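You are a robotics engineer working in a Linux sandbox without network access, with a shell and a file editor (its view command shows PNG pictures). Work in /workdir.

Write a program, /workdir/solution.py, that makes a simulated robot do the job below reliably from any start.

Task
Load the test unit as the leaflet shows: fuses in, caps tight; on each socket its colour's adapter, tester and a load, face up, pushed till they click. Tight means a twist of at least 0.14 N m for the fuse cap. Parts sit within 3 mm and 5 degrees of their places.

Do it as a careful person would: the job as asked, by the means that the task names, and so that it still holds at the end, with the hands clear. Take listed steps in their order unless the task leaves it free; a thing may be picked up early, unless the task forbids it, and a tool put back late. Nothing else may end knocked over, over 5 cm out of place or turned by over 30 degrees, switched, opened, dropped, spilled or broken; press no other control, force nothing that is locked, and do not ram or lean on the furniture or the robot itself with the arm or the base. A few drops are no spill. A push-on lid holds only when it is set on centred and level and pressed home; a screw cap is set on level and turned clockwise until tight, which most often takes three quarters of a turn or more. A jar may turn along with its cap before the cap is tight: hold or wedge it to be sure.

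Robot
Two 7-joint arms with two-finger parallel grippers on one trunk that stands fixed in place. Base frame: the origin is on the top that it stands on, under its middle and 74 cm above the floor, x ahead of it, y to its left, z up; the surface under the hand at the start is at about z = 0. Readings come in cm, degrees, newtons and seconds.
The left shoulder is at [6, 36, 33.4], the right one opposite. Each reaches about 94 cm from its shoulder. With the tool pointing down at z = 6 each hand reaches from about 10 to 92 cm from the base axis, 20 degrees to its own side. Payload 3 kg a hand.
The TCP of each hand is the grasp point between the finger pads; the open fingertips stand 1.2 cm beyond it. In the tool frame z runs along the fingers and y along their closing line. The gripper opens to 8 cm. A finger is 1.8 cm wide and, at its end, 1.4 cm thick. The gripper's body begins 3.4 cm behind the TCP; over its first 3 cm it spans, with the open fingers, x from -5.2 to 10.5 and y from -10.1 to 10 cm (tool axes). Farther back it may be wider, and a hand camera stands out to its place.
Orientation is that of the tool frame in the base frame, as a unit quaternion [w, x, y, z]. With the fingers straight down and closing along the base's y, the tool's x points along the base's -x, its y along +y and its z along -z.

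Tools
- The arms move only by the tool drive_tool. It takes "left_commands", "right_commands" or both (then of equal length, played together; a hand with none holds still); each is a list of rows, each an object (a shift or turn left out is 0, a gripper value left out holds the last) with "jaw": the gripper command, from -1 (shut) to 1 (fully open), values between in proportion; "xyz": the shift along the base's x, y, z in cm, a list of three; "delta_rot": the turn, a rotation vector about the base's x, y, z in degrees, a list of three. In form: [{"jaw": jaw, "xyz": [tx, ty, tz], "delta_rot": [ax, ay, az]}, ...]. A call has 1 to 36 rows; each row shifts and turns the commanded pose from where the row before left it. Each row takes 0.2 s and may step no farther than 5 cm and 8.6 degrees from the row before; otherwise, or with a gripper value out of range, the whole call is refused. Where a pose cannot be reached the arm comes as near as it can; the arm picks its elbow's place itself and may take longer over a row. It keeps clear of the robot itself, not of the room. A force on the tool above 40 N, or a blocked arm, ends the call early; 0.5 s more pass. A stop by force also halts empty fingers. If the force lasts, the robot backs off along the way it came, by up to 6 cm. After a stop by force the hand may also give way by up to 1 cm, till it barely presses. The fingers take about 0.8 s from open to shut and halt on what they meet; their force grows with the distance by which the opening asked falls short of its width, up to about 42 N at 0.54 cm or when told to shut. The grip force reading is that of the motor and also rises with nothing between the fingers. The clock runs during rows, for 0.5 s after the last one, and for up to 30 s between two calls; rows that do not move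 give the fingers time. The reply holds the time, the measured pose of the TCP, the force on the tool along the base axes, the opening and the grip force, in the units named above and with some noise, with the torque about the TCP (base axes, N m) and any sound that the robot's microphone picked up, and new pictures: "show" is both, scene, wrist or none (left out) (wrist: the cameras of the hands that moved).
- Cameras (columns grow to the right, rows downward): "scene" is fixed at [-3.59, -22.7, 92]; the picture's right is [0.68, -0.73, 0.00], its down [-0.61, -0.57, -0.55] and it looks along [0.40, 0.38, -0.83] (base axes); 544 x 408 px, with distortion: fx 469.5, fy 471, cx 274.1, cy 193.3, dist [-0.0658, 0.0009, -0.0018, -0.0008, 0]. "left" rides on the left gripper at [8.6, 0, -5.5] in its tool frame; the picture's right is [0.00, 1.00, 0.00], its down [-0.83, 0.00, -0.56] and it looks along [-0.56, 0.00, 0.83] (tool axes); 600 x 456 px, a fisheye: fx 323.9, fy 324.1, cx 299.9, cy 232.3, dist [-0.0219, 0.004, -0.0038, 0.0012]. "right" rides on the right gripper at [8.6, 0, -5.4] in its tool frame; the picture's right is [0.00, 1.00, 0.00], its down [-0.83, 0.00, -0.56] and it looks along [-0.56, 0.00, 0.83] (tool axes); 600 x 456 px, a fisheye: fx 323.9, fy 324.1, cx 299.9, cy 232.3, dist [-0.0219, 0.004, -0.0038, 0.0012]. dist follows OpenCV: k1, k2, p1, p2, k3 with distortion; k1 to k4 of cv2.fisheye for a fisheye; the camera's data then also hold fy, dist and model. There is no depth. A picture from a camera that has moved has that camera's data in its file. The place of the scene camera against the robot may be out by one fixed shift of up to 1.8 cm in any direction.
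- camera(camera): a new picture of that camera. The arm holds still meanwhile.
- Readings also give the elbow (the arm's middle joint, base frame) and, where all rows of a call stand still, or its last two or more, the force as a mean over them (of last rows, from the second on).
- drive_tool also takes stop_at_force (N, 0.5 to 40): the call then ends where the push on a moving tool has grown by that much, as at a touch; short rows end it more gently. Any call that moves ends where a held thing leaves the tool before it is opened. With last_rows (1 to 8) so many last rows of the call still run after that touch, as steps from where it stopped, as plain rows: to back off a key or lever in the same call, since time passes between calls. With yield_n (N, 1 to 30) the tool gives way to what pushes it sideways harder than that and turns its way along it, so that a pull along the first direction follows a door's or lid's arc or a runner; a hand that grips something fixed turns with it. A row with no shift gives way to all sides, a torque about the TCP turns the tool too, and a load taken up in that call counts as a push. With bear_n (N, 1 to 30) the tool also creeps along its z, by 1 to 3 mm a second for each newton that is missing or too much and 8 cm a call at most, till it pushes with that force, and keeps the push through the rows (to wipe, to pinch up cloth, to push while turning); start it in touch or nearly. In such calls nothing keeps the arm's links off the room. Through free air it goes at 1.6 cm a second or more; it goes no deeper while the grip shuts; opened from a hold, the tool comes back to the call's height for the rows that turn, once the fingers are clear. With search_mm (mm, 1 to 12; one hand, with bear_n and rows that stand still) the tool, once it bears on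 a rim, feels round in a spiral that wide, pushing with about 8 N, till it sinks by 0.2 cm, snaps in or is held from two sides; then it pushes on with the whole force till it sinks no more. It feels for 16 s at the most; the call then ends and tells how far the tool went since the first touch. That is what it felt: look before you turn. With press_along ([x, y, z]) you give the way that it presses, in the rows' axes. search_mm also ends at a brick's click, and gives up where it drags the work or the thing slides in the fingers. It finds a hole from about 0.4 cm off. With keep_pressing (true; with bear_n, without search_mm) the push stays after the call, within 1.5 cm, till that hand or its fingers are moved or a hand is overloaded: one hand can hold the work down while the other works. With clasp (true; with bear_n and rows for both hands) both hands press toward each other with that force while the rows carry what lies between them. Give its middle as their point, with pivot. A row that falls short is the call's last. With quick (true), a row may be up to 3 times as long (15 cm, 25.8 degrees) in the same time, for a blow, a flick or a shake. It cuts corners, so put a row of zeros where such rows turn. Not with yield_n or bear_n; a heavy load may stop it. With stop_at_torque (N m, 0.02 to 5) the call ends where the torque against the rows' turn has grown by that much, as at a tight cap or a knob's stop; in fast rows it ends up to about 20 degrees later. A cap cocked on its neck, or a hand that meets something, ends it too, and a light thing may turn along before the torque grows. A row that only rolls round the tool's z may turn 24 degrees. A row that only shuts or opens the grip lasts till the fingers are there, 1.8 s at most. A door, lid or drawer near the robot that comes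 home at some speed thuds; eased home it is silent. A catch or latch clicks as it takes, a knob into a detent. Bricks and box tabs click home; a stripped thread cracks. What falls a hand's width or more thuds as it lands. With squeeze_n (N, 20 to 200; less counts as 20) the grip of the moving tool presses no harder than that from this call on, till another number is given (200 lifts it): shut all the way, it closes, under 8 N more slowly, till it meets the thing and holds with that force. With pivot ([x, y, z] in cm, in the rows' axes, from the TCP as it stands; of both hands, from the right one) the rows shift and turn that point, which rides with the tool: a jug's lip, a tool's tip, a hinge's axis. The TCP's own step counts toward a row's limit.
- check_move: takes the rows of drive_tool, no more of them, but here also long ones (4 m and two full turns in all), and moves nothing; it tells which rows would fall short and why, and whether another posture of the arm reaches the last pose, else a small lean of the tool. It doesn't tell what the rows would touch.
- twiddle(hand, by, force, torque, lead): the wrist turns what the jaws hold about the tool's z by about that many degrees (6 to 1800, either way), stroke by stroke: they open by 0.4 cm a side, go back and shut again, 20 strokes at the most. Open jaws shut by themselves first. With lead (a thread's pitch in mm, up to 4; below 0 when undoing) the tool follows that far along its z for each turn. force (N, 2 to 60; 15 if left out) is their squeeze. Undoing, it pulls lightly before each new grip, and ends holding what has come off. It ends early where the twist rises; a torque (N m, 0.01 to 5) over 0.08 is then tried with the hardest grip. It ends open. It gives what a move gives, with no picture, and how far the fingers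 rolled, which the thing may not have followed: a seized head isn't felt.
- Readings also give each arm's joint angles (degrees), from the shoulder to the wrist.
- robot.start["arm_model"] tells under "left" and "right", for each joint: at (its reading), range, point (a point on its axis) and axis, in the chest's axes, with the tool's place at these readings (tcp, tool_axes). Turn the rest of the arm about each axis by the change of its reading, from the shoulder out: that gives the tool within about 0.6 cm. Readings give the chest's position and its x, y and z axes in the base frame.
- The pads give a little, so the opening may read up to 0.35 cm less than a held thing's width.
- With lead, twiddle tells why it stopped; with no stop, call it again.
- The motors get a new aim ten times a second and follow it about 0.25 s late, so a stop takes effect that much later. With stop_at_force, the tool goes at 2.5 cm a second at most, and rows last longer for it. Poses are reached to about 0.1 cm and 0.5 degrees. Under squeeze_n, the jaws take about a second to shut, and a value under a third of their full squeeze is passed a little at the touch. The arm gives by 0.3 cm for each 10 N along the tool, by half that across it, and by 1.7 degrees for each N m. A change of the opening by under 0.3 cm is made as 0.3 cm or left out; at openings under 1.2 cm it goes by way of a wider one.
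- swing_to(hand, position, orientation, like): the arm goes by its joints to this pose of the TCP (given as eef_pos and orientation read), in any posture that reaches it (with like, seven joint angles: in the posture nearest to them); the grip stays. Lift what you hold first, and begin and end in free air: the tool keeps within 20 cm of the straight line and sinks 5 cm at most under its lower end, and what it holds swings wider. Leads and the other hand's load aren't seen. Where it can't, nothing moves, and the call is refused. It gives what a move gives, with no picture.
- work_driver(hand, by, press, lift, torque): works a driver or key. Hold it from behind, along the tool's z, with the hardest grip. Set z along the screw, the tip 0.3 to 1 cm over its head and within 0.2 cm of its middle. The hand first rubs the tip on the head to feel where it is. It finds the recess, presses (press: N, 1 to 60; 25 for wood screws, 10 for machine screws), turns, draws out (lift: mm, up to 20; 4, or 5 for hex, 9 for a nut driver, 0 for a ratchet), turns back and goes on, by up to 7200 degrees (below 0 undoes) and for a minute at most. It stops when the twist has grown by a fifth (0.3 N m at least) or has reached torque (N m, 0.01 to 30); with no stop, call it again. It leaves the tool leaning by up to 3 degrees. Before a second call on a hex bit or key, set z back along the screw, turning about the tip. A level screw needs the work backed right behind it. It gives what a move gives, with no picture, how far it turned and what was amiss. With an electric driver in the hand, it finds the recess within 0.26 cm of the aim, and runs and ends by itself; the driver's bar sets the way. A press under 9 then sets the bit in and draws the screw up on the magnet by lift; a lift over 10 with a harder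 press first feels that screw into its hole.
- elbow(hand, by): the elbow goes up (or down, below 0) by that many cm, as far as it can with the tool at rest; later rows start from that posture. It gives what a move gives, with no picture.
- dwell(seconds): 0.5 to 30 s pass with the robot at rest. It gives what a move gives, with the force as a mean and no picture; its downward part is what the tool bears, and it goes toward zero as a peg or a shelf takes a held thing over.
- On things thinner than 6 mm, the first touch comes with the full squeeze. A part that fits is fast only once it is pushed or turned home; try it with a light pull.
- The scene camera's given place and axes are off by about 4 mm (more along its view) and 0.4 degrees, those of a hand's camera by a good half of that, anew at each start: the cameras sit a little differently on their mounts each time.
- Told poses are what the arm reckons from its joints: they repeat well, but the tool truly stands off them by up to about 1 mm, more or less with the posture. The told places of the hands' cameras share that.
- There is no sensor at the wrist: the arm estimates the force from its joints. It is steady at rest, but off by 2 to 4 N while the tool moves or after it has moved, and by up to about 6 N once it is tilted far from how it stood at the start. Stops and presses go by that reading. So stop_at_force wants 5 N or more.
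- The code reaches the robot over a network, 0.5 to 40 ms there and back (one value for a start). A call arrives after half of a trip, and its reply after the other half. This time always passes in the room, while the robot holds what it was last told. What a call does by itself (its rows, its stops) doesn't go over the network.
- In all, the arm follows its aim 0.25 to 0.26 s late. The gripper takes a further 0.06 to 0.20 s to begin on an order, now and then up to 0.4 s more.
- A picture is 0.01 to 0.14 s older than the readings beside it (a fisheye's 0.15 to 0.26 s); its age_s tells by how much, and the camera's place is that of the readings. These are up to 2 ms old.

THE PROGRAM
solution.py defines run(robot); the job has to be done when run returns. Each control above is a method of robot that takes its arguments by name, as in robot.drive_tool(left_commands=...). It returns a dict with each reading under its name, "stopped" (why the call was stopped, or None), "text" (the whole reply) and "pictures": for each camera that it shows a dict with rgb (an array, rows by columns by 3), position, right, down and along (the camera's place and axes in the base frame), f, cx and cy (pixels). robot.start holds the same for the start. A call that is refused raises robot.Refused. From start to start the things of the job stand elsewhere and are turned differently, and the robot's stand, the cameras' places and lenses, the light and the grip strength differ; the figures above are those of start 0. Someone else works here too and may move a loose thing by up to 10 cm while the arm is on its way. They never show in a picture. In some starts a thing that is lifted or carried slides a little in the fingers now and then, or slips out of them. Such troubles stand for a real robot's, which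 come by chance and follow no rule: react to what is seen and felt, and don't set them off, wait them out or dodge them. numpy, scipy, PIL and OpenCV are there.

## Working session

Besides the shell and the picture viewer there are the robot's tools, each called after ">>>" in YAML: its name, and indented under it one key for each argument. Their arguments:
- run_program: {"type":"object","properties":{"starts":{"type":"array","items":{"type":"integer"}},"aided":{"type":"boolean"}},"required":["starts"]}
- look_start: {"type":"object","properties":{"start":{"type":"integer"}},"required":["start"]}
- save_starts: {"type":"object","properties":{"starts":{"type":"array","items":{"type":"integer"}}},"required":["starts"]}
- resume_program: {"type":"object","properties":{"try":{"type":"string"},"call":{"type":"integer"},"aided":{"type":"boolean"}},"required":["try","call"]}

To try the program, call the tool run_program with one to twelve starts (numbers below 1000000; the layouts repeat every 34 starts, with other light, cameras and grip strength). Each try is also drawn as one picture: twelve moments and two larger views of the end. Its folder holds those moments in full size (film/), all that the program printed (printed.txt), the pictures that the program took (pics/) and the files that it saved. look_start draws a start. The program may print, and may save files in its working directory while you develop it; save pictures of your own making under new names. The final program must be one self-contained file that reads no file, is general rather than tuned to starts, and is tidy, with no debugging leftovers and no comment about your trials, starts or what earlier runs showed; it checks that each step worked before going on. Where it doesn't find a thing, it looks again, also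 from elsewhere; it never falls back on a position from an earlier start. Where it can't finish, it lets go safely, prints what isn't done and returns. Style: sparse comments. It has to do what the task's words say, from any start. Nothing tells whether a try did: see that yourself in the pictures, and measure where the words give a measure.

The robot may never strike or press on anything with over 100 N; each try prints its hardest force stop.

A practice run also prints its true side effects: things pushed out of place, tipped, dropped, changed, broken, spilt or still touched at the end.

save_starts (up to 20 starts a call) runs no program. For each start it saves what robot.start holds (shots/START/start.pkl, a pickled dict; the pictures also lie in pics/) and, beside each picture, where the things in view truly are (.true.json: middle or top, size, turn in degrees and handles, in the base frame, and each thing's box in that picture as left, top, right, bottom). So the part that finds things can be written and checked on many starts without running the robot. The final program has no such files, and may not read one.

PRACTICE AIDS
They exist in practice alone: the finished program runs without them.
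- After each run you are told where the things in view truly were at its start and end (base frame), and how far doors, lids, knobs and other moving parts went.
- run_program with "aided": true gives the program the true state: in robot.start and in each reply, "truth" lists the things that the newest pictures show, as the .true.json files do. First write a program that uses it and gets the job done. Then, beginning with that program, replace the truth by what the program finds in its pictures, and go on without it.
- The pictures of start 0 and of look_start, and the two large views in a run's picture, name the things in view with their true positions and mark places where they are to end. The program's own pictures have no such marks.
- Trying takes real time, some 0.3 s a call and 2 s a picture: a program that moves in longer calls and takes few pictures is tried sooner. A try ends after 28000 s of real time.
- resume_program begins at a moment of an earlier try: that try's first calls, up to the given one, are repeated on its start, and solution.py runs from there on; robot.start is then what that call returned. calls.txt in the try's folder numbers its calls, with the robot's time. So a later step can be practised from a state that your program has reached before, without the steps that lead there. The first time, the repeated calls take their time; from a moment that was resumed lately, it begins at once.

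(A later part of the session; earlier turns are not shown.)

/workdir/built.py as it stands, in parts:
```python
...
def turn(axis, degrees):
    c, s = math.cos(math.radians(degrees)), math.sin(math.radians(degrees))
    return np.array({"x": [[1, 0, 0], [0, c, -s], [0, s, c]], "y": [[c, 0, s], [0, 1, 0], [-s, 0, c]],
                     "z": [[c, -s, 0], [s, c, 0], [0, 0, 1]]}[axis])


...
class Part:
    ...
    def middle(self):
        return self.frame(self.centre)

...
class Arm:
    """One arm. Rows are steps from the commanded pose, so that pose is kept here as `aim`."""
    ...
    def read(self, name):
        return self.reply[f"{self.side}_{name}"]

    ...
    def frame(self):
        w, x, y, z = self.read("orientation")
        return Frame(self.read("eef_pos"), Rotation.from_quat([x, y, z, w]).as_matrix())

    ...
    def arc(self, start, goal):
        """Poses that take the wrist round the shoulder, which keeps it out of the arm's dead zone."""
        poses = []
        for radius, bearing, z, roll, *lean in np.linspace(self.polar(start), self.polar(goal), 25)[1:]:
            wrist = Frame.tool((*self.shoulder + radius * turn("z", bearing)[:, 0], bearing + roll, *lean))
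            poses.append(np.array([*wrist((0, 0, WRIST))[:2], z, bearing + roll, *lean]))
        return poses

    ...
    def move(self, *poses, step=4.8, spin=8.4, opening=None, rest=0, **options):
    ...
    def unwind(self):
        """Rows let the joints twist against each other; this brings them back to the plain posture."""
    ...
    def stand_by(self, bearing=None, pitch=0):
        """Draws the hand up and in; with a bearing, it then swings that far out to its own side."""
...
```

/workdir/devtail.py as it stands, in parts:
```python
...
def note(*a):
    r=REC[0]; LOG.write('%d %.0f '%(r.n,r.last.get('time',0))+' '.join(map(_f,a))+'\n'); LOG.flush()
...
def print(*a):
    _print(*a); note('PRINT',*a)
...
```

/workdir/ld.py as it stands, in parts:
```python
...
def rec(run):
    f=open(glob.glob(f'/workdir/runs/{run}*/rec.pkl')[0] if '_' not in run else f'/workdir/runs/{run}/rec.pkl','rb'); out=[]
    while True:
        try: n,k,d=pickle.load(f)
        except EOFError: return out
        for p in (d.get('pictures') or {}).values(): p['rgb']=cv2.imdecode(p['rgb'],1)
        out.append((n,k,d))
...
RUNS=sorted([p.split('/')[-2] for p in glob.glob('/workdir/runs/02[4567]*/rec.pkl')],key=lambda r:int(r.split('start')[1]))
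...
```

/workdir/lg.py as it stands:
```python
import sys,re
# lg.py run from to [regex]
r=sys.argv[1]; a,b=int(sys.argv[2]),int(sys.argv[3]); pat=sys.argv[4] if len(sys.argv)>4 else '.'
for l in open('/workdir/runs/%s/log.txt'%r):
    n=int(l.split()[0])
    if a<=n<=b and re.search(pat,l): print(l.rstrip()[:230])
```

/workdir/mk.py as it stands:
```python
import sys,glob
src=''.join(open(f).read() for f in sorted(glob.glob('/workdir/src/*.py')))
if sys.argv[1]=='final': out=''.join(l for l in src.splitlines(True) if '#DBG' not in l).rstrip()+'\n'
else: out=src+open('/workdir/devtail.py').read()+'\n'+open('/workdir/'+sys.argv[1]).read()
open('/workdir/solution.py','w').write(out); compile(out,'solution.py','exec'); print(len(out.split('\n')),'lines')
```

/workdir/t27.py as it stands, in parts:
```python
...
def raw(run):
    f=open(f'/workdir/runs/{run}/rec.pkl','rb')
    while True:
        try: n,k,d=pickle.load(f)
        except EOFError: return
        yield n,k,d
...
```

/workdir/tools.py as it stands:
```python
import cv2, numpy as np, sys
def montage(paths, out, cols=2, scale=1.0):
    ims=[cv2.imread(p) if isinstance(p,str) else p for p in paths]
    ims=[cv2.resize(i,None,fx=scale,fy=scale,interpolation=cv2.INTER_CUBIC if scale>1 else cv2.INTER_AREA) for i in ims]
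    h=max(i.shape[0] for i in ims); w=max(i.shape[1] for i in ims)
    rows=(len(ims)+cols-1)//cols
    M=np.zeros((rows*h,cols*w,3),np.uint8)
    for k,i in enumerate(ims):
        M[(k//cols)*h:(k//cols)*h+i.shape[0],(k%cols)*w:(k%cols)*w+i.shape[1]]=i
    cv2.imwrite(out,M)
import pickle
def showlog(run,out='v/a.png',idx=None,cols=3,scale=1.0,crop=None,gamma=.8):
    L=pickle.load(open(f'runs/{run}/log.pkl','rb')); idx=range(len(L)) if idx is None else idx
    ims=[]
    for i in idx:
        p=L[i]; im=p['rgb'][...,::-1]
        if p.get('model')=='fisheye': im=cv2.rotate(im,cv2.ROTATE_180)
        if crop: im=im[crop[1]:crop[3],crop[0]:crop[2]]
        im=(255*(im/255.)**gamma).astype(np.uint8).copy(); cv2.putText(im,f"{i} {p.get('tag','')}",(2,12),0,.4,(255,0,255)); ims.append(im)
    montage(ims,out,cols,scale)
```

View /workdir/v/a.png

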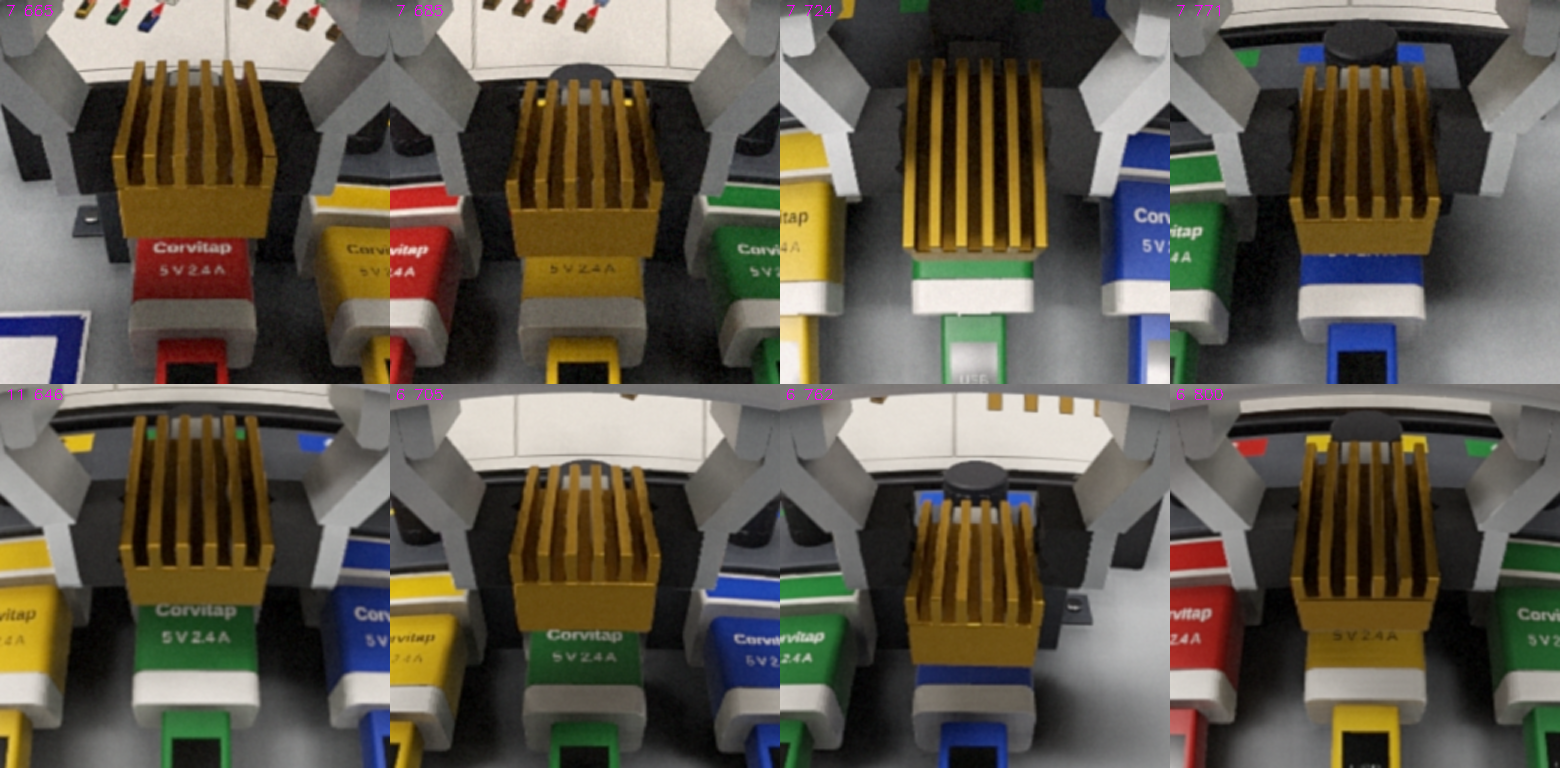

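```bash
cd /workdir && cat > t31.py <<'EOF'
from t27 import *
for run in sys.argv[1:]:
    D=[(n,k,{a:v for a,v in d.items() if a not in('pictures','text')}) for n,k,d in raw(run)]
    L=[l.split() for l in open(f'runs/{run}/log.txt')]
    for i in [int(l[0]) for l in L if l[2:4]==['at','load']]:
        j=i
        while not any('jaw' in r for r in D[j][1].get('left_commands',D[j][1].get('right_commands',[]))) and j<i+5: j+=1
        if j==i+5 or D[j][2].get('left_eef_pos') is None: continue
        h='left' if 'left_commands' in D[j][1] else 'right'; p=np.array(D[j][2][h+'_eef_pos'])
        if p[2]>6: continue
        def st(d):
            T=sorted([t for t in d.get('truth',[]) if abs(t['centre'][1]-p[1])<1.5 and t['centre'][0]>28 and 2<t['centre'][2]<5 and t['name'][:4] in('load','usb ','powe')],key=lambda t:-t['centre'][0])
            return ' '.join('%s%s,%s/%s'%(t['name'][0],t['centre'][0],t['centre'][2],t['tilt']) for t in T[1:])
        k=j+1
        while D[k][0]!='camera': k+=1
        print(run[9:],i,'srch' if any('bear_n' in D[m][1] for m in range(i,j)) else '    ','F',np.array(D[j-1][2][h+'_wrist_force']).round(),'free',np.array(D[j][2][h+'_wrist_force']).round(),'|',st(D[j-1][2]),'|',st(D[j][2]),'|',st(D[k][2]))
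EOF
python3 t31.py 030_start{0..11}
```

```text
0 770      F [-22.  -4.   3.] free [ 0. -2.  1.] | u37.7,3.1/91 l32.8,3.0/90 | u37.7,3.1/91 l32.8,3.0/90 | u37.7,3.1/91 l32.8,3.0/90
0 789      F [-2. -2.  1.] free [ 1. -2.  1.] | u37.7,3.2/90 l32.8,3.2/89 | u37.7,3.1/91 l32.8,3.1/90 | u37.7,3.1/91 l32.8,3.1/90
0 852      F [-21.  -3.   5.] free [ 1. -3.  2.] | u37.7,3.1/91 | u37.7,3.1/91 | u37.7,3.1/91
0 887      F [ 1. -2. -1.] free [ 1. -2.  0.] |  |  | 
1 708      F [ 2.  0. -2.] free [ 2.  1. -2.] | u37.7,3.2/90 l32.8,3.2/90 | u37.7,3.1/91 l32.8,3.0/91 | u37.7,3.1/91 l32.8,3.0/91
1 727      F [-1.  0. -4.] free [ 1.  1. -1.] | u37.7,3.2/90 l32.8,3.2/90 | u37.7,3.1/91 l32.8,2.9/92 | u37.7,3.1/91 l32.8,2.9/92
1 763      F [ 2.  0. -1.] free [ 1. -0. -1.] | u37.7,3.2/90 l32.8,3.2/90 | u37.7,3.1/91 l32.8,3.0/92 | u37.7,3.1/91 l32.8,3.0/92
1 798      F [-2.  2. -2.] free [ 0.  1. -1.] |  |  | 
2 640      F [-2. -0. -0.] free [-1. -0.  0.] | u37.7,3.2/90 | u37.7,3.1/91 | u37.7,3.1/91
2 660      F [-4. -2. -2.] free [-2. -2. -1.] | u37.7,3.2/90 l32.8,3.2/90 | u37.7,3.1/91 l32.8,3.0/91 | u37.7,3.1/91 l32.8,3.0/91
2 696 srch F [-3.  0.  1.] free [-2. -0. -0.] | u37.7,3.1/91 l32.8,3.1/89 | u37.7,3.1/91 l32.8,3.1/90 | u37.7,3.1/91 l32.8,3.1/90
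2 731 srch F [-4.  0.  1.] free [-2.  0. -0.] |  |  | 
3 679 srch F [-1.  1.  2.] free [-0.  1.  2.] | u37.7,3.2/90 l32.8,3.2/89 | u37.7,3.2/90 l32.8,3.2/90 | u37.7,3.2/90 l32.8,3.2/90
3 700 srch F [-1. -1.  4.] free [-0. -0.  3.] | u37.7,3.1/90 l32.8,3.1/90 | u37.7,3.2/90 l32.8,3.1/90 | u37.7,3.2/90 l32.8,3.1/90
3 720      F [-23.  -0.   3.] free [ 1. -1.  2.] | u37.7,3.1/91 | u37.7,3.1/91 | u37.7,3.1/91
3 756 srch F [-1.  2.  1.] free [1. 2. 1.] |  |  | 
4 982      F [-2.  0.  2.] free [-1.  0.  2.] | u37.7,3.2/90 l32.8,3.2/90 | u37.7,3.2/90 l32.8,3.1/90 | u37.7,3.2/90 l32.8,3.1/90
4 1018      F [-4.  1.  2.] free [-2.  1.  2.] | u37.7,3.2/90 | u37.7,3.1/91 | u37.7,3.1/91
4 1052      F [-1. -0.  2.] free [-0.  1.  3.] | u37.7,3.2/89 l32.8,3.3/88 | u37.7,3.1/91 l32.8,3.0/91 | u37.7,3.1/91 l32.8,3.0/91
5 673      F [-24.  -2.   2.] free [-1. -0.  1.] | u37.7,3.1/91 l32.8,3.0/91 | u37.7,3.1/91 l32.8,3.0/91 | u37.7,3.1/91 l32.8,3.0/91
5 692 srch F [-1. -1.  2.] free [0. 0. 1.] | u37.7,3.1/91 | u37.7,3.1/91 | u37.7,3.1/91
5 713      F [-12.  -1.   1.] free [1. 0. 1.] |  |  | 
5 749      F [-1.  0.  0.] free [1. 1. 2.] | u37.7,3.2/90 l32.8,3.2/90 | u37.7,3.1/91 l32.8,2.9/92 | u37.7,3.1/91 l32.8,2.9/92
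6 727 srch F [-2. -1. -1.] free [-0. -1. -2.] | u37.7,3.1/90 l32.8,3.2/89 | u37.7,3.1/91 l32.8,3.1/89 | u37.7,3.1/91 l32.8,3.1/89
6 747      F [ 4. -2. -1.] free [-1. -2. -0.] | u37.6,3.2/89 | u37.6,2.9/95 | u37.6,2.9/95
6 766      F [ 5. -1. -1.] free [ 0. -1. -1.] | l32.6,3.3/89 | l32.6,2.4/95 | l32.6,2.4/95
6 804      F [-2. -0. -1.] free [-1. -1. -1.] | u37.7,3.1/90 l32.8,3.1/90 | u37.7,3.1/91 l32.8,3.1/91 | u37.7,3.1/91 l32.8,3.1/91
7 669      F [-2. -1. -0.] free [-1. -0.  0.] | u37.7,3.2/90 | u37.7,3.1/91 | u37.7,3.1/91
7 708      F [-5.  1.  0.] free [-1.  2.  2.] | u37.7,3.1/91 l32.3,3.1/88 | u37.7,3.0/92 l32.3,2.6/96 | u37.7,3.0/92 l32.3,2.6/96
7 737      F [-31.   0.   5.] free [-2.  0.  0.] | u37.7,3.1/92 l32.3,3.3/83 | u37.7,3.0/92 | u37.7,3.0/92
7 775      F [-2.  0.  0.] free [-2.  0.  0.] |  |  | 
7 815 srch F [-2. -0.  1.] free [-2. -0.  1.] | u37.6,2.9/93 l32.4,2.7/91 | u37.6,2.8/94 l32.4,2.5/94 | u37.6,2.8/94 l32.4,2.5/94
8 755 srch F [-1. -0.  1.] free [ 0.  1. -0.] | u37.7,3.1/91 | u37.7,3.0/92 | u37.7,3.0/92
8 776      F [-24.  -2.   2.] free [-3.  1. -0.] | u37.7,3.1/91 l32.8,3.0/89 | u37.7,3.1/91 l32.8,3.0/90 | u37.7,3.1/91 l32.8,3.0/90
8 795      F [-1.  1. -1.] free [-2.  1. -1.] | u37.7,3.2/89 l32.8,3.3/90 | u37.7,3.1/92 l32.8,2.9/93 | u37.7,3.1/92 l32.8,2.9/93
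8 831      F [-2.  0.  0.] free [-1.  1.  1.] |  |  | 
9 662      F [-25.   1.   2.] free [-2. -1.  0.] | u37.7,3.1/91 | u37.7,3.1/91 | u37.7,3.1/91
9 683      F [-24.   0.   1.] free [-2. -1.  0.] | u37.7,3.0/92 l32.8,2.9/91 | u37.7,3.1/92 l32.8,2.9/91 | u37.7,3.1/92 l32.8,2.9/91
9 727      F [-0. -1.  0.] free [-2. -2.  0.] | l32.8,3.2/91 | l32.8,2.9/93 | l32.8,2.9/93
9 746      F [-2.  1.  0.] free [-2. -0.  1.] | u37.7,3.2/90 l32.8,3.2/91 | u37.7,3.1/91 l32.8,3.0/92 | u37.7,3.1/91 l32.8,3.0/92
10 712 srch F [-2.  2.  2.] free [-0.  2.  1.] | u37.7,3.1/91 l32.8,3.1/89 | u37.7,3.1/91 l32.7,3.0/90 | u37.7,3.1/91 l32.7,3.0/90
10 750 srch F [-0.  2. -0.] free [ 1.  3. -1.] | u37.7,3.1/91 | u37.7,3.2/91 | u37.7,3.2/91
10 786 srch F [-19.  -3.   2.] free [-2. -0.  1.] | u37.6,3.0/92 l32.7,2.9/90 | u37.6,2.9/94 l32.7,2.7/92 | u37.6,2.9/94 l32.7,2.7/92
10 825      F [ 1. -1. -0.] free [1. 0. 1.] |  |  | 
11 594      F [-4. -2. -2.] free [-3. -2. -1.] | u37.7,3.2/89 | u37.7,3.1/92 | u37.7,3.1/92
11 613 srch F [-4. -3. -2.] free [-3. -2. -2.] | u37.7,3.2/90 l32.8,3.2/89 | u37.7,3.2/90 l32.8,3.2/89 | u37.7,3.2/90 l32.8,3.2/89
11 650      F [-12.  -1.   4.] free [-3. -0. -2.] | u37.6,2.5/99 l33.2,2.6/12 | u37.6,2.8/95 | u37.6,2.8/95
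11 689      F [-3. -2. -1.] free [-2. -1.  0.] | l32.8,3.2/91 | l32.8,3.0/92 | l32.8,3.0/92
11 726 srch F [-31.  -2.   4.] free [-2. -0.  1.] | u37.7,2.9/93 l32.8,2.7/92 | u37.7,2.9/93 l32.8,2.7/92 | u37.7,2.9/93 l32.8,2.7/92
```

```bash
cd /workdir && cat > t32.py <<'EOF'
from t27 import *
for run in sys.argv[1:]:
    D=[(n,k,{a:v for a,v in d.items() if a not in('pictures',)}) for n,k,d in raw(run)]
    S=[i for i,(n,k,d) in enumerate(D) if 'stop_at_torque' in k]
    h='left' if 'left_commands' in D[S[0]][1] else 'right'
    M=np.array([[D[i+o][2][h+'_moment'][2] for o in(-2,-1,0,1)] for i in S if not D[i][2]['stopped']])
    W=np.array([[D[i+o][2][h+'_grip_width'] for o in(-1,0)]+[D[i][2][h+'_grasp_force']] for i in S])
    print(run,'mean',M.mean(0),'sd',M.std(0),'corr',np.corrcoef(M.T)[[0,1,2],[1,2,3]],'width',W.min(0),W.max(0))
print(D[S[3]][2]['text'][:900])
EOF
python3 t32.py 030_start{0,1,2,3,5,11}; sed -n 1,200p runs/030_start2/log.txt | grep -n -E "screw|at cap" | cut -c1-200
```

```text
030_start0 mean [0.05 0.05 0.05 0.04] sd [0.07 0.06 0.08 0.07] corr [ 0.63 -0.22  0.86] width [ 2.69  2.69 23.3 ] [ 2.74  2.74 29.1 ]
030_start1 mean [0.06 0.06 0.08 0.06] sd [0.07 0.07 0.07 0.06] corr [0.57 0.04 0.32] width [ 2.67  2.67 26.9 ] [ 2.74  2.74 29.  ]
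030_start2 mean [-0.02 -0.01  0.02  0.  ] sd [0.06 0.06 0.06 0.07] corr [0.62 0.03 0.57] width [ 2.66  2.66 32.2 ] [ 2.74  2.74 33.8 ]
030_start3 mean [0.13 0.15 0.15 0.14] sd [0.07 0.06 0.07 0.07] corr [0.8  0.09 0.7 ] width [ 2.69  2.69 24.3 ] [ 2.75  2.75 25.6 ]
030_start5 mean [0.04 0.05 0.02 0.02] sd [0.08 0.07 0.1  0.1 ] corr [0.81 0.06 0.94] width [ 2.67  2.67 27.3 ] [ 2.74  2.74 28.7 ]
030_start11 mean [0.15 0.15 0.12 0.13] sd [0.08 0.09 0.1  0.08] corr [ 0.5  -0.12  0.48] width [ 2.67  2.67 29.1 ] [ 2.74  2.74 30.7 ]
time: 196.0
left_eef_pos: [35.49, 56.64, 37.98]
left_orientation: [0.0, 0.0, 1.0, 0.0]
left_wrist_force: [0.1, 0.3, 1.0]
left_moment: [-0.17, 0.04, 0.0]
left_grip_width: 8.0
left_grasp_force: 0.2
left_joint angles: [-9.1, -38.6, -21.8, 145.0, -14.1, 72.1, -22.0]
left_elbow: [-8.1, 36.9, 62.89]
right_eef_pos: [49.81, -8.82, 8.5]
right_orientation: [0.001, 0.329, 0.944, 0.001]
right_wrist_force: [0.2, -2.2, 1.1]
right_moment: [-0.06, 0.2, 0.1]
right_grip_width: 2.69
right_grasp_force: 30.3
right_joint angles: [22.3, 20.4, 8.7, 134.1, -7.1, 25.6, 75.3]
right_elbow: [22.81, -27.8, 60.2]
right joints allow a turn about the tool's z of: [90.0, -320.0]
chest position: [-0.0, 0.01, 33.4]
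chest axes: [[1.0, 0.0, 0.0], [0.0, 1.0, 0.0], [0.0, 0.0, 1.0]]
50:115 169 at cap [-0.06 -0.01 0.19]
51:183 257 screw 76:-0.08 76:0.04 76:-0.16 76:0.08 76:0.10 76:0.04 76:-0.01 76:-0.04 76:0.14 76:0.08 76:0.00 76:0.05 76:-0.02 76:0.06 11!-0.21 2!-0.14
60:200 277 at cap [-0.04 -0.08 0]
61:264 359 screw 76:-0.01 76:0.14 76:0.01 76:0.01 76:0.05 76:0.13 76:0.09 76:0.05 76:0.03 76:0.04 76:0.03 76:-0.01 76:0.03 75!-0.14 8!-0.23
70:282 383 at cap [0.01 0.05 0.6]
73:347 476 screw 76:0.04 76:-0.08 76:-0.08 76:0.06 76:0.02 76:0.05 76:0.07 76:0.00 76:0.02 76:-0.04 76:0.04 76:0.04 76:0.12 75!-0.12 5!-0.16
82:365 499 at cap [-0.1 -0.04 -0.05]
83:433 582 screw 76:-0.01 76:-0.04 76:-0.01 76:-0.03 76:0.00 76:-0.02 76:0.04 76:-0.05 76:-0.05 76:0.00 76:0.02 76:-0.08 76:-0.05 76:-0.02 13!-0.12 11!-0.08
```

```bash
cd /workdir && cp solution.py /tmp/sol030.py && cat > solution.py <<'EOF'
import numpy as np
from scipy.spatial.transform import Rotation
def run(robot):
    h='right'; st={'r':robot.start}
    def info():
        d=st['r']; p=np.array(d[h+'_eef_pos']); w,x,y,z=d[h+'_orientation']
        yaw=Rotation.from_matrix(Rotation.from_quat([x,y,z,w]).as_matrix()@np.diag([-1,1,-1.])).as_euler('ZYX',degrees=True)[0]
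        T=[t for t in d.get('truth',[]) if t['name']=='fuse cap' and np.linalg.norm(np.subtract(t['centre'],p)[:2])<1]
        return '%.1f/%s:%.2f%s'%(yaw,int(T[0]['yaw']) if T else '?',d[h+'_moment'][2],d.get('heard',''))
    def go(rows,**k): st['r']=robot.drive_tool(right_commands=rows,**k)
    def steps(tag,a,n):
        out=[info()]
        for i in range(n):
            go([{'delta_rot':[0,0,a]},{}]); out.append(info())
        print(tag,st['r'][h+'_grasp_force'],' '.join(out))
    def op(): go([{'jaw':-0.07}]); print('open',info())
    go([{}],show='wrist')
    steps('cw30',-3,14); op()
    go([{'jaw':-1}],squeeze_n=30); steps('ccw30',3,7); steps('cw30',-3,10); op()
    go([{'delta_rot':[0,0,15]}]*3)
    go([{'jaw':-1}],squeeze_n=200); steps('cw42',-3,10); op()
    go([{'jaw':-1}],squeeze_n=200); steps('ccw42',3,10); op()
    st['r']=robot.twiddle(hand=h,by=200,force=15,torque=0.25,lead=1.5); print('tw',info(),[l for l in st['r']['text'].split('\n') if not l.startswith(('left_','right_','chest'))])
    go([{'jaw':-1}],squeeze_n=200); steps('ccw42',3,7); op()
EOF
```

```text
(no output)
```

>>> resume_program:
  try: "030_start2"
  call: 176
  aided: true

```text
start 2: the program ran to its end; ended at 329 s after 70 calls; force stops 3, the hardest at 40 N; side effects: none; picture: runs/031_start2/film.png
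truly, at the start (base frame, cm): cartridge fuse middle [40.4, -27.0, 1.9], turned -94.0 degrees; cartridge fuse middle [36.1, -28.8, 1.9], turned -41.0 degrees; cartridge fuse middle [41.5, -10.6, 1.9], turned -27.0 degrees; cartridge fuse middle [30.4, -16.3, 1.9], turned -116.0 degrees; power adapter middle [37.6, 0.4, 1.6], turned -84.0 degrees; usb tester middle [22.6, -43.6, 0.8], turned -117.0 degrees; load resistor middle [23.8, -32.8, 1.0], turned -102.0 degrees; fuse cap middle [14.2, -5.9, 1.4], turned 111.0 degrees; power adapter middle [28.6, 0.0, 1.6], turned -94.0 degrees; usb tester middle [25.7, -38.2, 0.8], turned -91.0 degrees; load resistor middle [33.5, -52.6, 1.0], turned -102.0 degrees; fuse cap middle [38.3, -21.5, 1.4], turned -89.0 degrees; power adapter middle [38.4, 7.0, 1.6], turned -87.0 degrees; usb tester middle [33.3, -43.0, 0.8], turned -89.0 degrees; load resistor middle [48.1, -41.1, 1.0], turned -89.0 degrees; fuse cap middle [32.1, -26.5, 1.4], turned -90.0 degrees
truly, at the end (base frame, cm): cartridge fuse middle [49.7, -23.7, 6.1], turned -97.0 degrees; cartridge fuse middle [49.7, -16.2, 6.1], turned -41.0 degrees; cartridge fuse middle [49.7, -31.2, 6.1], turned 5.0 degrees; cartridge fuse middle [49.7, -8.7, 6.1], turned -116.0 degrees; power adapter middle [37.6, 0.4, 1.6], turned -84.0 degrees; usb tester middle [22.6, -43.6, 0.8], turned -117.0 degrees; load resistor middle [23.8, -32.8, 1.0], turned -102.0 degrees; fuse cap middle [14.2, -5.9, 1.4], turned 111.0 degrees; power adapter middle [28.6, 0.0, 1.6], turned -94.0 degrees; usb tester middle [25.7, -38.2, 0.8], turned -91.0 degrees; load resistor middle [33.5, -52.6, 1.0], turned -102.0 degrees; fuse cap middle [38.3, -21.5, 1.4], turned -89.0 degrees; power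 adapter middle [38.4, 7.0, 1.6], turned -87.0 degrees; usb tester middle [33.3, -43.0, 0.8], turned -89.0 degrees; load resistor middle [48.1, -41.1, 1.0], turned -89.0 degrees; fuse cap middle [49.7, -8.7, 7.2], turned -83.0 degrees
cw30 33.2 37.7/-83:-0.04 34.8/-86:-0.03 32.0/-89:0.21 29.0/-92:-0.01 25.8/-95:0.10 22.8/-98:0.18 20.1/-100:0.25 17.1/-103:0.19 14.2/-105:0.29 11.1/-105:0.36 8.0/-105:0.32 5.0/-105:0.28 1.9/-105:0.33 -1.0/-105:0.37 -3.6/-105:0.38
open -4.6/-105:-0.01
ccw30 32.8 -4.6/-105:-0.07 -1.8/-102:-0.29 1.1/-100:-0.31 4.0/-97:-0.12 7.3/-94:-0.17 10.1/-91:-0.16 13.3/-88:-0.12 16.4/-86:-0.11
cw30 32.8 16.4/-86:-0.11 13.8/-88:0.08 10.6/-91:0.11 8.0/-94:0.20 5.2/-97:0.35 2.2/-100:0.10 -1.0/-103:0.24 -3.7/-105:0.35 -6.5/-105:0.47 -9.5/-105:0.50 -12.9/-105:0.45
open -13.4/-105:-0.04
cw42 32.9 31.7/-105:-0.03 29.3/-105:0.43 26.3/-105:0.37 23.0/-105:0.39 20.3/-105:0.39 17.4/-105:0.27 14.1/-105:0.30 11.1/-105:0.25 7.8/-105:0.28 5.0/-105:0.24 1.7/-105:0.20
open 1.7/-105:0.00
ccw42 32.7 1.5/-105:-0.05 4.2/-102:-0.09 7.0/-100:-0.12 10.3/-96:-0.16 13.3/-93:-0.29 16.3/-90:-0.08 19.5/-87:-0.11 22.6/-84:-0.08 25.7/-81:-0.16 28.7/-78:0.02 31.4/-75:-0.02
open 31.4/-75:0.09
tw 32.3/-103:0.04 ['time: 321.1', 'stops so far: 3, the hardest at 40 N', 'fingers rolled: 55.0', 'strokes: 2', 'stopped: the twist at the wrist rose to the torque asked for']
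ccw42 33.1 32.3/-103:0.03 34.9/-101:-0.24 38.1/-98:-0.12 41.0/-95:-0.07 44.0/-92:-0.29 47.1/-89:0.00 50.1/-86:-0.06 53.2/-83:-0.04
open 53.2/-83:0.09
```

```bash
cd /workdir && grep -v -E " (sight|below|hand|push|at|seen|shut|low|screw|search) " runs/030_start8/log.txt | grep -B3 -A1 -E "unreach|PRINT|ODD.*reach" | cut -c1-260 | head -50; echo ======; grep -v -E " (sight|below|hand|push|at|seen|shut|low|screw|search) " runs/030_start9/log.txt | grep -B2 -A1 -E "unreach|PRINT|ODD.*reach" | cut -c1-200 | awk 'NR<22 || /tester|ODD|load/' | head -60
```

```text
197 281 pick cap [-32.55 -15.92] 1.01 [0 0 2.4 -30 0 0] 4.30 True
283 396 pick cap [8.39 28.53] 0.93 [0 0 2.4 -30 0 0] 4.30 True
368 508 pick cap [-27.89 19.13] 9.71 [0 0 2.9 60 55 0] 4.30 False
371 513 unreachable [17.01 39.19 3.02 59.97 55 0]
371 513 pick cap [-27.89 19.13] 9.82 [0 0 2.9 45 55 0] 4.30 False
374 517 unreachable [17.01 39.19 3.02 44.97 55 0]
374 517 pick cap [-27.89 19.13] 10.00 [0 0 3.4 45 55 0] 4.30 False
376 518 unreachable [17.01 39.19 3.52 44.97 55 0]
376 518 pick cap [-27.89 19.13] 10.00 [0 0 3.4 60 55 0] 4.30 False
379 521 unreachable [17.01 39.19 3.52 59.97 55 0]
379 521 pick cap [-27.89 19.13] 10.54 [0 0 2.4 45 55 0] 4.30 False
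382 524 unreachable [17.01 39.19 2.52 44.97 55 0]
382 524 pick cap [-27.89 19.13] 10.94 [0 0 3.12 45 65 -15] 4.20 False
385 527 unreachable [17.01 39.19 3.24 44.97 65 -15]
385 527 PRINT blue channel, cap: the cap is out of reach
385 527 pick cap [-27.89 19.13] 11.28 [0 0 3.4 60 65 0] 4.30 False
387 528 unreachable [17.01 39.19 3.52 59.97 65 0]
387 528 pick cap [-27.89 19.13] 12.59 [0 0 2.4 30 55 -15] 4.20 False
389 530 unreachable [17.01 39.19 2.52 29.97 55 -15]
389 530 pick cap [-27.89 19.13] 13.10 [0 0 3.4 30 55 0] 4.30 False
391 531 unreachable [17.01 39.19 3.52 29.97 55 0]
391 531 pick cap [-27.89 19.13] 13.14 [0 0 2.4 60 55 0] 4.30 False
393 533 unreachable [17.01 39.19 2.52 59.97 55 0]
393 533 pick cap [-27.89 19.13] 14.30 [-0.5 0 3.4 15 55 0] 4.30 False
395 535 unreachable [16.51 39.19 3.52 14.97 55 0]
395 535 pick cap [-27.89 19.13] 14.93 [0 0 2.4 75 55 0] 3.60 False
397 538 unreachable [17.01 39.19 2.52 74.97 55 0]
397 538 PRINT blue channel, cap: the cap is out of reach
397 538 pick cap [-27.89 19.13] 15.11 [-0.5 0 3.4 0 55 0] 4.30 False
399 541 unreachable [16.51 39.19 3.52 -0.03 55 0]
399 541 pick cap [-27.89 19.13] 16.01 [-0.5 0 3.4 -15 55 0] 4.30 False
401 542 unreachable [16.51 39.19 3.52 -15.03 55 0]
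401 542 pick cap [-27.89 19.13] 17.71 [0 0 2.9 60 55 0] 4.30 False
403 545 unreachable [17.01 39.19 3.02 59.97 55 0]
403 545 pick cap [-27.89 19.13] 17.82 [0 0 2.9 45 55 0] 4.30 False
405 547 unreachable [17.01 39.19 3.02 44.97 55 0]
405 547 pick cap [-27.89 19.13] 18.00 [0 0 3.4 45 55 0] 4.30 False
407 548 unreachable [17.01 39.19 3.52 44.97 55 0]
407 548 pick cap [-27.89 19.13] 18.00 [0 0 3.4 60 55 0] 4.30 False
409 549 unreachable [17.01 39.19 3.52 59.97 55 0]
409 549 PRINT blue channel, cap: the cap is out of reach
409 549 pick cap [-27.89 19.13] 18.54 [0 0 2.4 45 55 0] 4.30 False
411 551 unreachable [17.01 39.19 2.52 44.97 55 0]
411 551 pick cap [-27.89 19.13] 18.94 [0 0 3.12 45 65 -15] 4.20 False
413 552 unreachable [17.01 39.19 3.24 44.97 65 -15]
413 552 pick cap [-27.89 19.13] 19.28 [0 0 3.4 60 65 0] 4.30 False
415 554 unreachable [17.01 39.19 3.52 59.97 65 0]
415 554 pick cap [-27.89 19.13] 20.59 [0 0 2.4 30 55 -15] 4.20 False
417 555 unreachable [17.01 39.19 2.52 29.97 55 -15]
417 555 pick cap [-27.89 19.13] 21.10 [0 0 3.4 30 55 0] 4.30 False
======
94 158 ODD stopped in row 1 (right hand): it sank and bears again, or is held from two sides; the commanded pose is now the measured one
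99 162 pick fuse [-38.63 -4.35] 7.59 [0 0 3.4 45 55 0] 2.50 False
101 164 unreachable [6.32 -24.37 3.43 44.84 55 0]
101 164 pick fuse [-38.63 -4.35] 7.67 [0 0 3.4 60 65 0] 2.50 False
103 165 unreachable [6.32 -24.37 3.43 59.84 65 0]
103 165 pick fuse [-38.63 -4.35] 7.72 [0 0 3.4 75 55 0] 2.50 False
106 168 unreachable [6.32 -24.37 3.43 74.84 55 0]
106 168 pick fuse [-38.63 -4.35] 7.73 [0 0 3.4 45 65 0] 2.50 False
108 170 unreachable [6.32 -24.37 3.43 44.84 65 0]
108 170 pick fuse [-38.63 -4.35] 7.75 [0 0 3.4 60 55 0] 2.50 False
110 171 unreachable [6.32 -24.37 3.43 59.84 55 0]
110 171 pick fuse [-38.63 -4.35] 7.83 [0 0 3.4 30 65 0] 2.50 False
112 172 unreachable [6.32 -24.37 3.43 29.84 65 0]
112 172 PRINT blue channel, fuse: the fuse is out of reach
112 172 pick fuse [-38.63 -4.35] 8.34 [0 0 3.9 45 55 0] 2.50 False
114 174 unreachable [6.32 -24.37 3.93 44.84 55 0]
114 174 pick fuse [-38.63 -4.35] 8.42 [0 0 3.9 60 65 0] 2.50 False
116 175 unreachable [6.32 -24.37 3.93 59.84 65 0]
116 175 pick fuse [-38.63 -4.35] 8.47 [0 0 3.9 75 55 0] 2.50 False
118 176 unreachable [6.32 -24.37 3.93 74.84 55 0]
118 176 pick fuse [-38.63 -4.35] 8.48 [0 0 3.9 45 65 0] 2.50 False
567 745 pick red tester [-12.5 4.5] 1.16 [-3.5 0 0.6 0 0 0] 3.90 True
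586 768 pick yellow tester [-24.72 -15.37] 7.64 [-3.5 0 0.88 0 45 0] 3.90 False
592 777 PRINT yellow channel, tester: the arm stopped: out of reach
593 778 pick yellow tester [-24.77 -15.28] 7.69 [-3.5 0 0.88 0 45 0] 3.90 False
599 786 PRINT yellow channel, tester: the arm stopped: out of reach
600 787 pick yellow tester [-24.76 -15.28] 7.68 [-3.5 0 0.88 0 45 0] 3.90 False
606 795 PRINT yellow channel, tester: the arm stopped: out of reach
607 796 pick yellow tester [-24.75 -15.27] 7.67 [-3.5 0 0.88 0 45 0] 3.90 False
613 804 PRINT yellow channel, tester: the arm stopped: out of reach
614 805 pick yellow tester [-24.75 -15.27] 7.67 [-3.5 0 0.88 0 45 0] 3.90 False
668 877 pick load [-19.42 -23.76] 1.39 [-2.4 0 0.67 0 25 0] 4.30 True
688 905 pick load [-2.26 -18.77] 5.12 [-3.2 0 1 0 15 0] 4.30 True
692 914 PRINT green channel, load: the load is not where it was
712 935 pick load [-7.69 -18.33] 3.22 [-2.4 0 0.59 0 15 0] 4.30 True
732 973 pick load [-7.03 -32.61] 3.26 [-1 0 0.51 0 8 0] 4.30 True
```

```bash
cd /workdir && cat > t33.py <<'EOF'
from t27 import *
run=sys.argv[1]; want=set(map(int,sys.argv[2:])); last=None
for i,(n,k,d) in enumerate(raw(run)):
    if 'time' in d: last=d
    if i in want:
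        h='left' if 'left_commands' in k or k.get('hand')=='left' else 'right'
        print(i,n,last[h+'_eef_pos'],last[h+'_joint angles'],[l[:420] for l in d.get('text',str(d)).split('\n') if not l.startswith(('left_','right_','chest','time','left joints','right joints'))])
EOF
python3 t33.py 030_start8 371 374 382 395 399; python3 lg.py 030_start8 417 450 "pick|put|unreach" ; python3 t33.py 030_start9 101 103 106 112 588 589 590 591 592;  python3 lg.py 030_start9 586 640 | cut -c1-200 | head -30; python3 - <<'EOF'
import pickle
s=pickle.load(open('/workdir/runs/030_start9/rec.pkl','rb'))[2]
print(s['arm_model']['right']['range'])
EOF
```

```text
371 check_move [21.58, 47.03, 12.98] [-17.1, 0.7, -28.9, 158.3, 12.0, 75.6, 4.5] ["left hand would fall short: row 1 (row 1: the arm would meet the robot's body; short by 3.0 cm and 0.0 degrees; no clear posture reaches the last pose from here)"]
374 check_move [23.45, 45.62, 13.01] [-12.0, 2.4, -23.6, 155.9, 8.5, 76.6, 2.5] ["left hand would fall short: row 1 (row 1: the arm would meet the robot's body; short by 1.5 cm and 0.0 degrees; no clear posture reaches the last pose from here; it does with the tool turned by [-6.0, 24.0, -17.0] degrees about the base axes)"]
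382 check_move [24.03, 46.1, 12.98] [-12.1, 3.6, -23.5, 154.5, 8.7, 77.1, 2.2] ["left hand would fall short: row 2 (row 2: the arm would meet the robot's body; short by 2.0 cm and 0.0 degrees; no clear posture reaches the last pose from here; it does with the tool turned by [-12.0, 3.0, 9.0] degrees about the base axes)"]
395 check_move [24.62, 41.38, 13.0] [-32.6, 2.2, 16.8, 156.2, -1.1, 76.7, 0.2] ["left hand would fall short: row 1 (row 1: the arm would meet the robot's body; short by 0.8 cm and 0.0 degrees; no clear posture reaches the last pose from here)"]
399 check_move [24.92, 39.18, 12.98] [-24.8, 1.9, 19.6, 156.7, -5.3, 76.6, -1.2] ["left hand would fall short: row 1 (row 1: the arm would meet the robot's body; short by 1.8 cm and 0.0 degrees; no clear posture reaches the last pose from here)"]
417 555 unreachable [17.01 39.19 2.52 29.97 55 -15]
417 555 pick cap [-27.89 19.13] 21.10 [0 0 3.4 30 55 0] 4.30 False
429 572 put cap [-12.5 -1.5] 29.97
433 577 pick cap [-12.5 -1.5] 0.82 [0 0 2.4 0 0 0] 4.30 True
101 check_move [12.36, -18.34, 13.02] [38.7, 0.0, 20.3, 159.0, 11.8, 75.3, 5.1] ["right hand would fall short: row 1 (row 1: the arm would meet the robot's body; short by 3.1 cm and 0.0 degrees; no clear posture reaches the last pose from here)"]
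103 check_move [12.71, -13.28, 13.0] [43.3, 15.8, 23.4, 142.8, 2.7, 87.0, 8.2] ["right hand would fall short: row 2 (row 2: the arm would meet the robot's body; short by 2.0 cm and 0.0 degrees; no clear posture reaches the last pose from here)"]
106 check_move [8.59, -16.14, 13.0] [69.8, 2.7, 9.4, 155.3, 3.3, 76.9, 2.2] ["right hand would fall short: row 1 (row 1: the arm would meet the robot's body; short by 0.9 cm and 0.0 degrees; no clear posture reaches the last pose from here)"]
112 check_move [17.42, -18.02, 13.01] [50.6, 11.1, -5.6, 148.6, 14.5, 85.1, 4.2] ["right hand would fall short: row 2 (row 2: the arm would meet the robot's body; short by 4.6 cm and 0.0 degrees; no clear posture reaches the last pose from here)"]
588 check_move [26.07, -32.06, 13.0] [21.1, -5.5, -3.3, 161.6, -9.0, 68.2, -5.1] ['every row is in reach']
589 drive_tool [19.54, -35.79, 5.48] [18.3, 4.6, -5.6, 172.3, -15.9, 47.7, -1.7] []
590 camera [19.54, -35.79, 5.48] [18.3, 4.6, -5.6, 172.3, -15.9, 47.7, -1.7] ['taken']
591 drive_tool [19.54, -35.69, 5.11] [18.3, 6.1, -5.4, 171.6, -15.1, 47.4, -1.9] []
592 drive_tool [19.56, -35.66, 4.9] [18.3, 6.7, -5.4, 171.5, -15.3, 46.8, -1.7] ["right hand out of reach, approached as far as the arm can: row 1 (row 1: the arm would meet the robot's body; short by 3.0 cm and 0.0 degrees)"]
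586 768 sight 0.87 [0.02 0.05 0.05] 0.06
586 768 seen 0.95 [-0.16 0.01 0.01]
586 768 pick yellow tester [-24.72 -15.37] 7.64 [-3.5 0 0.88 0 45 0] 3.90 False
590 776 low 0.94 [-0 0.11 -0.02] 0.00
592 777 ODD right hand out of reach, approached as far as the arm can: row 1 (row 1: the arm would meet the robot's body; short by 3.0 cm and 0.0 degrees)
592 777 PRINT yellow channel, tester: the arm stopped: out of reach
593 778 pick yellow tester [-24.77 -15.28] 7.69 [-3.5 0 0.88 0 45 0] 3.90 False
597 785 low 0.94 [0.02 -0.01 0.02] -0.16
599 786 ODD right hand out of reach, approached as far as the arm can: row 1 (row 1: the arm would meet the robot's body; short by 3.0 cm and 0.0 degrees)
599 786 PRINT yellow channel, tester: the arm stopped: out of reach
600 787 pick yellow tester [-24.76 -15.28] 7.68 [-3.5 0 0.88 0 45 0] 3.90 False
604 794 low 0.94 [0.01 0 0.01] 0.04
606 795 ODD right hand out of reach, approached as far as the arm can: row 1 (row 1: the arm would meet the robot's body; short by 3.0 cm and 0.0 degrees)
606 795 PRINT yellow channel, tester: the arm stopped: out of reach
607 796 pick yellow tester [-24.75 -15.27] 7.67 [-3.5 0 0.88 0 45 0] 3.90 False
611 802 low 0.95 [0 -0.01 -0.01] -0.06
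613 804 ODD right hand out of reach, approached as far as the arm can: row 1 (row 1: the arm would meet the robot's body; short by 2.9 cm and 0.0 degrees)
613 804 PRINT yellow channel, tester: the arm stopped: out of reach
614 805 pick yellow tester [-24.75 -15.27] 7.67 [-3.5 0 0.88 0 45 0] 3.90 False
618 812 low 0.95 [0.02 0.03 0.01] 0.17
621 816 shut 2.36 -3.45 0.91
625 820 hand 0.86 [0.09 4.3]
625 820 put yellow tester [-14.25 -7.5] -0.16
629 826 pick yellow tester [-17 -7.5] 2.12 [-3.5 0 0.87 0 25 0] 3.90 True
633 831 low 0.95 [0.03 -0.02 0.11] 0.18
636 835 shut 2.36 -3.48 0.80
639 838 sight 0.76 [-0.01 0.03 0.07] 0.09
639 838 hand 0.68 [0.08 0.09]
639 838 below 0.99 [-0.11 0.01 0.02] 0.01
[[-164.0, 164.0], [-99.0, 99.0], [-164.0, 164.0], [6.0, 174.0], [-164.0, 164.0], [-33.0, 179.0], [-209.0, 119.0]]
```

```bash
cd /workdir && cat > e5.py <<'EOF'
import re,json
def main(robot):
    arm=Arm(robot,'right'); Arm(robot,'left').stand_by(35); arm.stand_by(); out=[]
    for bearing in (0,80):
      for sign in (1,-1):
        home=np.r_[arm.shoulder[:2]+35*turn('z',bearing)[:2,0],20,bearing+(0 if sign>0 else 170*np.sign(arm.mid_roll)),0,0]
        for _ in range(2):
            arm.move(*arm.arc(arm.pose,home),rest=1); arm.unwind()
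        note('home',arm.pose,arm.read('joint angles'),arm.mid_roll,arm.half_roll)
        for pitch in (25,35,45,55,65):
          for roll in (-60,-40,-20,0,20,40,60):
            for z in ((1.7,3.5,7) if bearing==0 else (3.5,)):
                yaw=bearing+roll+(0 if sign>0 else 180)
                P=[np.r_[arm.shoulder[:2]+r*turn('z',bearing)[:2,0],z,yaw,sign*pitch,0] for r in (30,22,6)]
                rows=arm.rows(P[:2],15,25); n=len(rows); rows.append({'xyz':(P[2]-P[1])[:3].tolist()})
                t=robot.check_move(right_commands=rows)['text']
                out.append((bearing,sign*pitch,roll,z,n,t))
    json.dump(out,open('probe.json','w'))
EOF
python3 mk.py e5.py; python3 - <<'EOF'
import pickle,glob,numpy as np,sys
sys.path.insert(0,'/workdir')
from ld import *
for r in RUNS:
    AP,u,m=pickle.load(open('det/%s.pkl'%r,'rb')); sh=np.array([6,36*np.sign(u.origin[1])])
    for a in AP:
        p=Part(*a); d=p.middle[:2]-sh
        if np.hypot(*d)<18.5: print(r[9:],p.kind,'r %.1f b %.0f yaw %.0f'%(np.hypot(*d),np.degrees(np.arctan2(d[1],d[0]))*np.sign(-sh[1]),p.frame.yaw*np.sign(-sh[1])*(p.nose>0)),end=' | ')
EOF
```

```text
1438 lines
2 load r 17.7 b 11 yaw -12 | 2 tester r 17.8 b -24 yaw -27 | 3 fuse r 17.2 b -34 yaw -0 | 4 tester r 15.7 b 39 yaw 27 | 7 cap r 16.3 b -5 yaw -0 | 7 load r 17.6 b -28 yaw 9 | 8 fuse r 18.0 b 71 yaw 0 | 8 cap r 11.3 b -15 yaw 0 | 9 fuse r 11.7 b 89 yaw 0 | 9 tester r 14.2 b 3 yaw 29 | 11 load r 16.6 b -29 yaw 7 | 12 fuse r 14.6 b 14 yaw -0 | 12 load r 14.8 b -27 yaw 7 | 12 tester r 14.2 b 50 yaw -23 | 14 cap r 16.9 b 64 yaw -0 | 15 load r 17.4 b -28 yaw -1 | 15 tester r 16.7 b 12 yaw 18 | 16 cap r 16.6 b 52 yaw -0 | 16 tester r 13.7 b 31 yaw -23 | 17 fuse r 17.2 b 52 yaw 0 | 17 load r 11.6 b 6 yaw -1 | 17 tester r 16.0 b -16 yaw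 20 | 18 cap r 15.9 b -66 yaw -0 | 19 fuse r 18.5 b 73 yaw -0 | 20 fuse r 17.5 b 68 yaw 0 | 20 fuse r 12.4 b 30 yaw 0 | 21 cap r 16.4 b -55 yaw 0 | 22 load r 17.2 b 13 yaw -8 | 22 tester r 15.0 b -5 yaw -14 | 23 fuse r 16.8 b 62 yaw -0 | 24 fuse r 11.1 b 34 yaw 0 | 24 tester r 16.9 b 8 yaw 11 | 25 cap r 14.1 b -15 yaw -0 | 27 fuse r 18.3 b 34 yaw 0 | 27 cap r 16.1 b 57 yaw 0 | 27 tester r 12.8 b 6 yaw 16 | 30 cap r 17.3 b 60 yaw 0 | 30 tester r 13.2 b -32 yaw 16 | 30 tester r 15.9 b 32 yaw 14 | 32 cap r 18.2 b 58 yaw 0 | 33 tester r 12.4 b 15 yaw 9 | 
```

>>> run_program:
  starts: [9]
  aided: true

```text
start 9: the program ran to its end; ended at 28 s after 292 calls; force stops 0; side effects: none; picture: runs/032_start9/film.png
truly, at the start (base frame, cm): cartridge fuse middle [24.9, -22.1, 1.9], turned -160.0 degrees; cartridge fuse middle [37.4, -25.9, 1.9], turned -25.0 degrees; cartridge fuse middle [43.9, -11.3, 1.9], turned -20.0 degrees; power adapter middle [38.0, -0.2, 1.6], turned -85.0 degrees; usb tester middle [29.6, -51.9, 0.8], turned -76.0 degrees; load resistor middle [26.1, -43.7, 1.0], turned -88.0 degrees; fuse cap middle [12.1, -5.4, 1.4], turned 13.0 degrees; power adapter middle [27.4, 0.7, 1.6], turned -90.0 degrees; usb tester middle [20.8, -35.0, 0.8], turned -61.0 degrees; load resistor middle [38.4, -52.3, 1.0], turned -65.0 degrees; fuse cap middle [33.2, -12.0, 1.4], turned 178.0 degrees; power adapter middle [38.4, 7.0, 1.6], turned -87.0 degrees; usb tester middle [36.3, -44.4, 0.8], turned -79.0 degrees; load resistor middle [43.2, -38.8, 1.0], turned -90.0 degrees; fuse cap middle [39.2, -33.2, 1.4], turned -71.0 degrees; power adapter middle [29.2, 6.9, 1.6], turned -91.0 degrees
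truly, at the end (base frame, cm): cartridge fuse middle [24.9, -22.1, 1.9], turned -160.0 degrees; cartridge fuse middle [37.4, -25.9, 1.9], turned -25.0 degrees; cartridge fuse middle [43.9, -11.3, 1.9], turned -20.0 degrees; cartridge fuse middle [6.3, -24.1, 1.9], turned 177.0 degrees; power adapter middle [38.0, -0.2, 1.6], turned -85.0 degrees; fuse cap middle [12.1, -5.4, 1.4], turned 13.0 degrees; power adapter middle [27.4, 0.7, 1.6], turned -90.0 degrees; usb tester middle [20.8, -35.0, 0.8], turned -61.0 degrees; load resistor middle [38.4, -52.3, 1.0], turned -65.0 degrees; fuse cap middle [33.2, -12.0, 1.4], turned 178.0 degrees; power adapter middle [38.4, 7.0, 1.6], turned -87.0 degrees; usb tester middle [36.3, -44.4, 0.8], turned -79.0 degrees; load resistor middle [43.2, -38.8, 1.0], turned -90.0 degrees; fuse cap middle [39.2, -33.2, 1.4], turned -71.0 degrees; power adapter middle [29.2, 6.9, 1.6], turned -91.0 degrees; usb tester middle [35.1, -38.5, 0.8], turned -100.0 degrees
end t=28.1 cpu=1 calls=292
```

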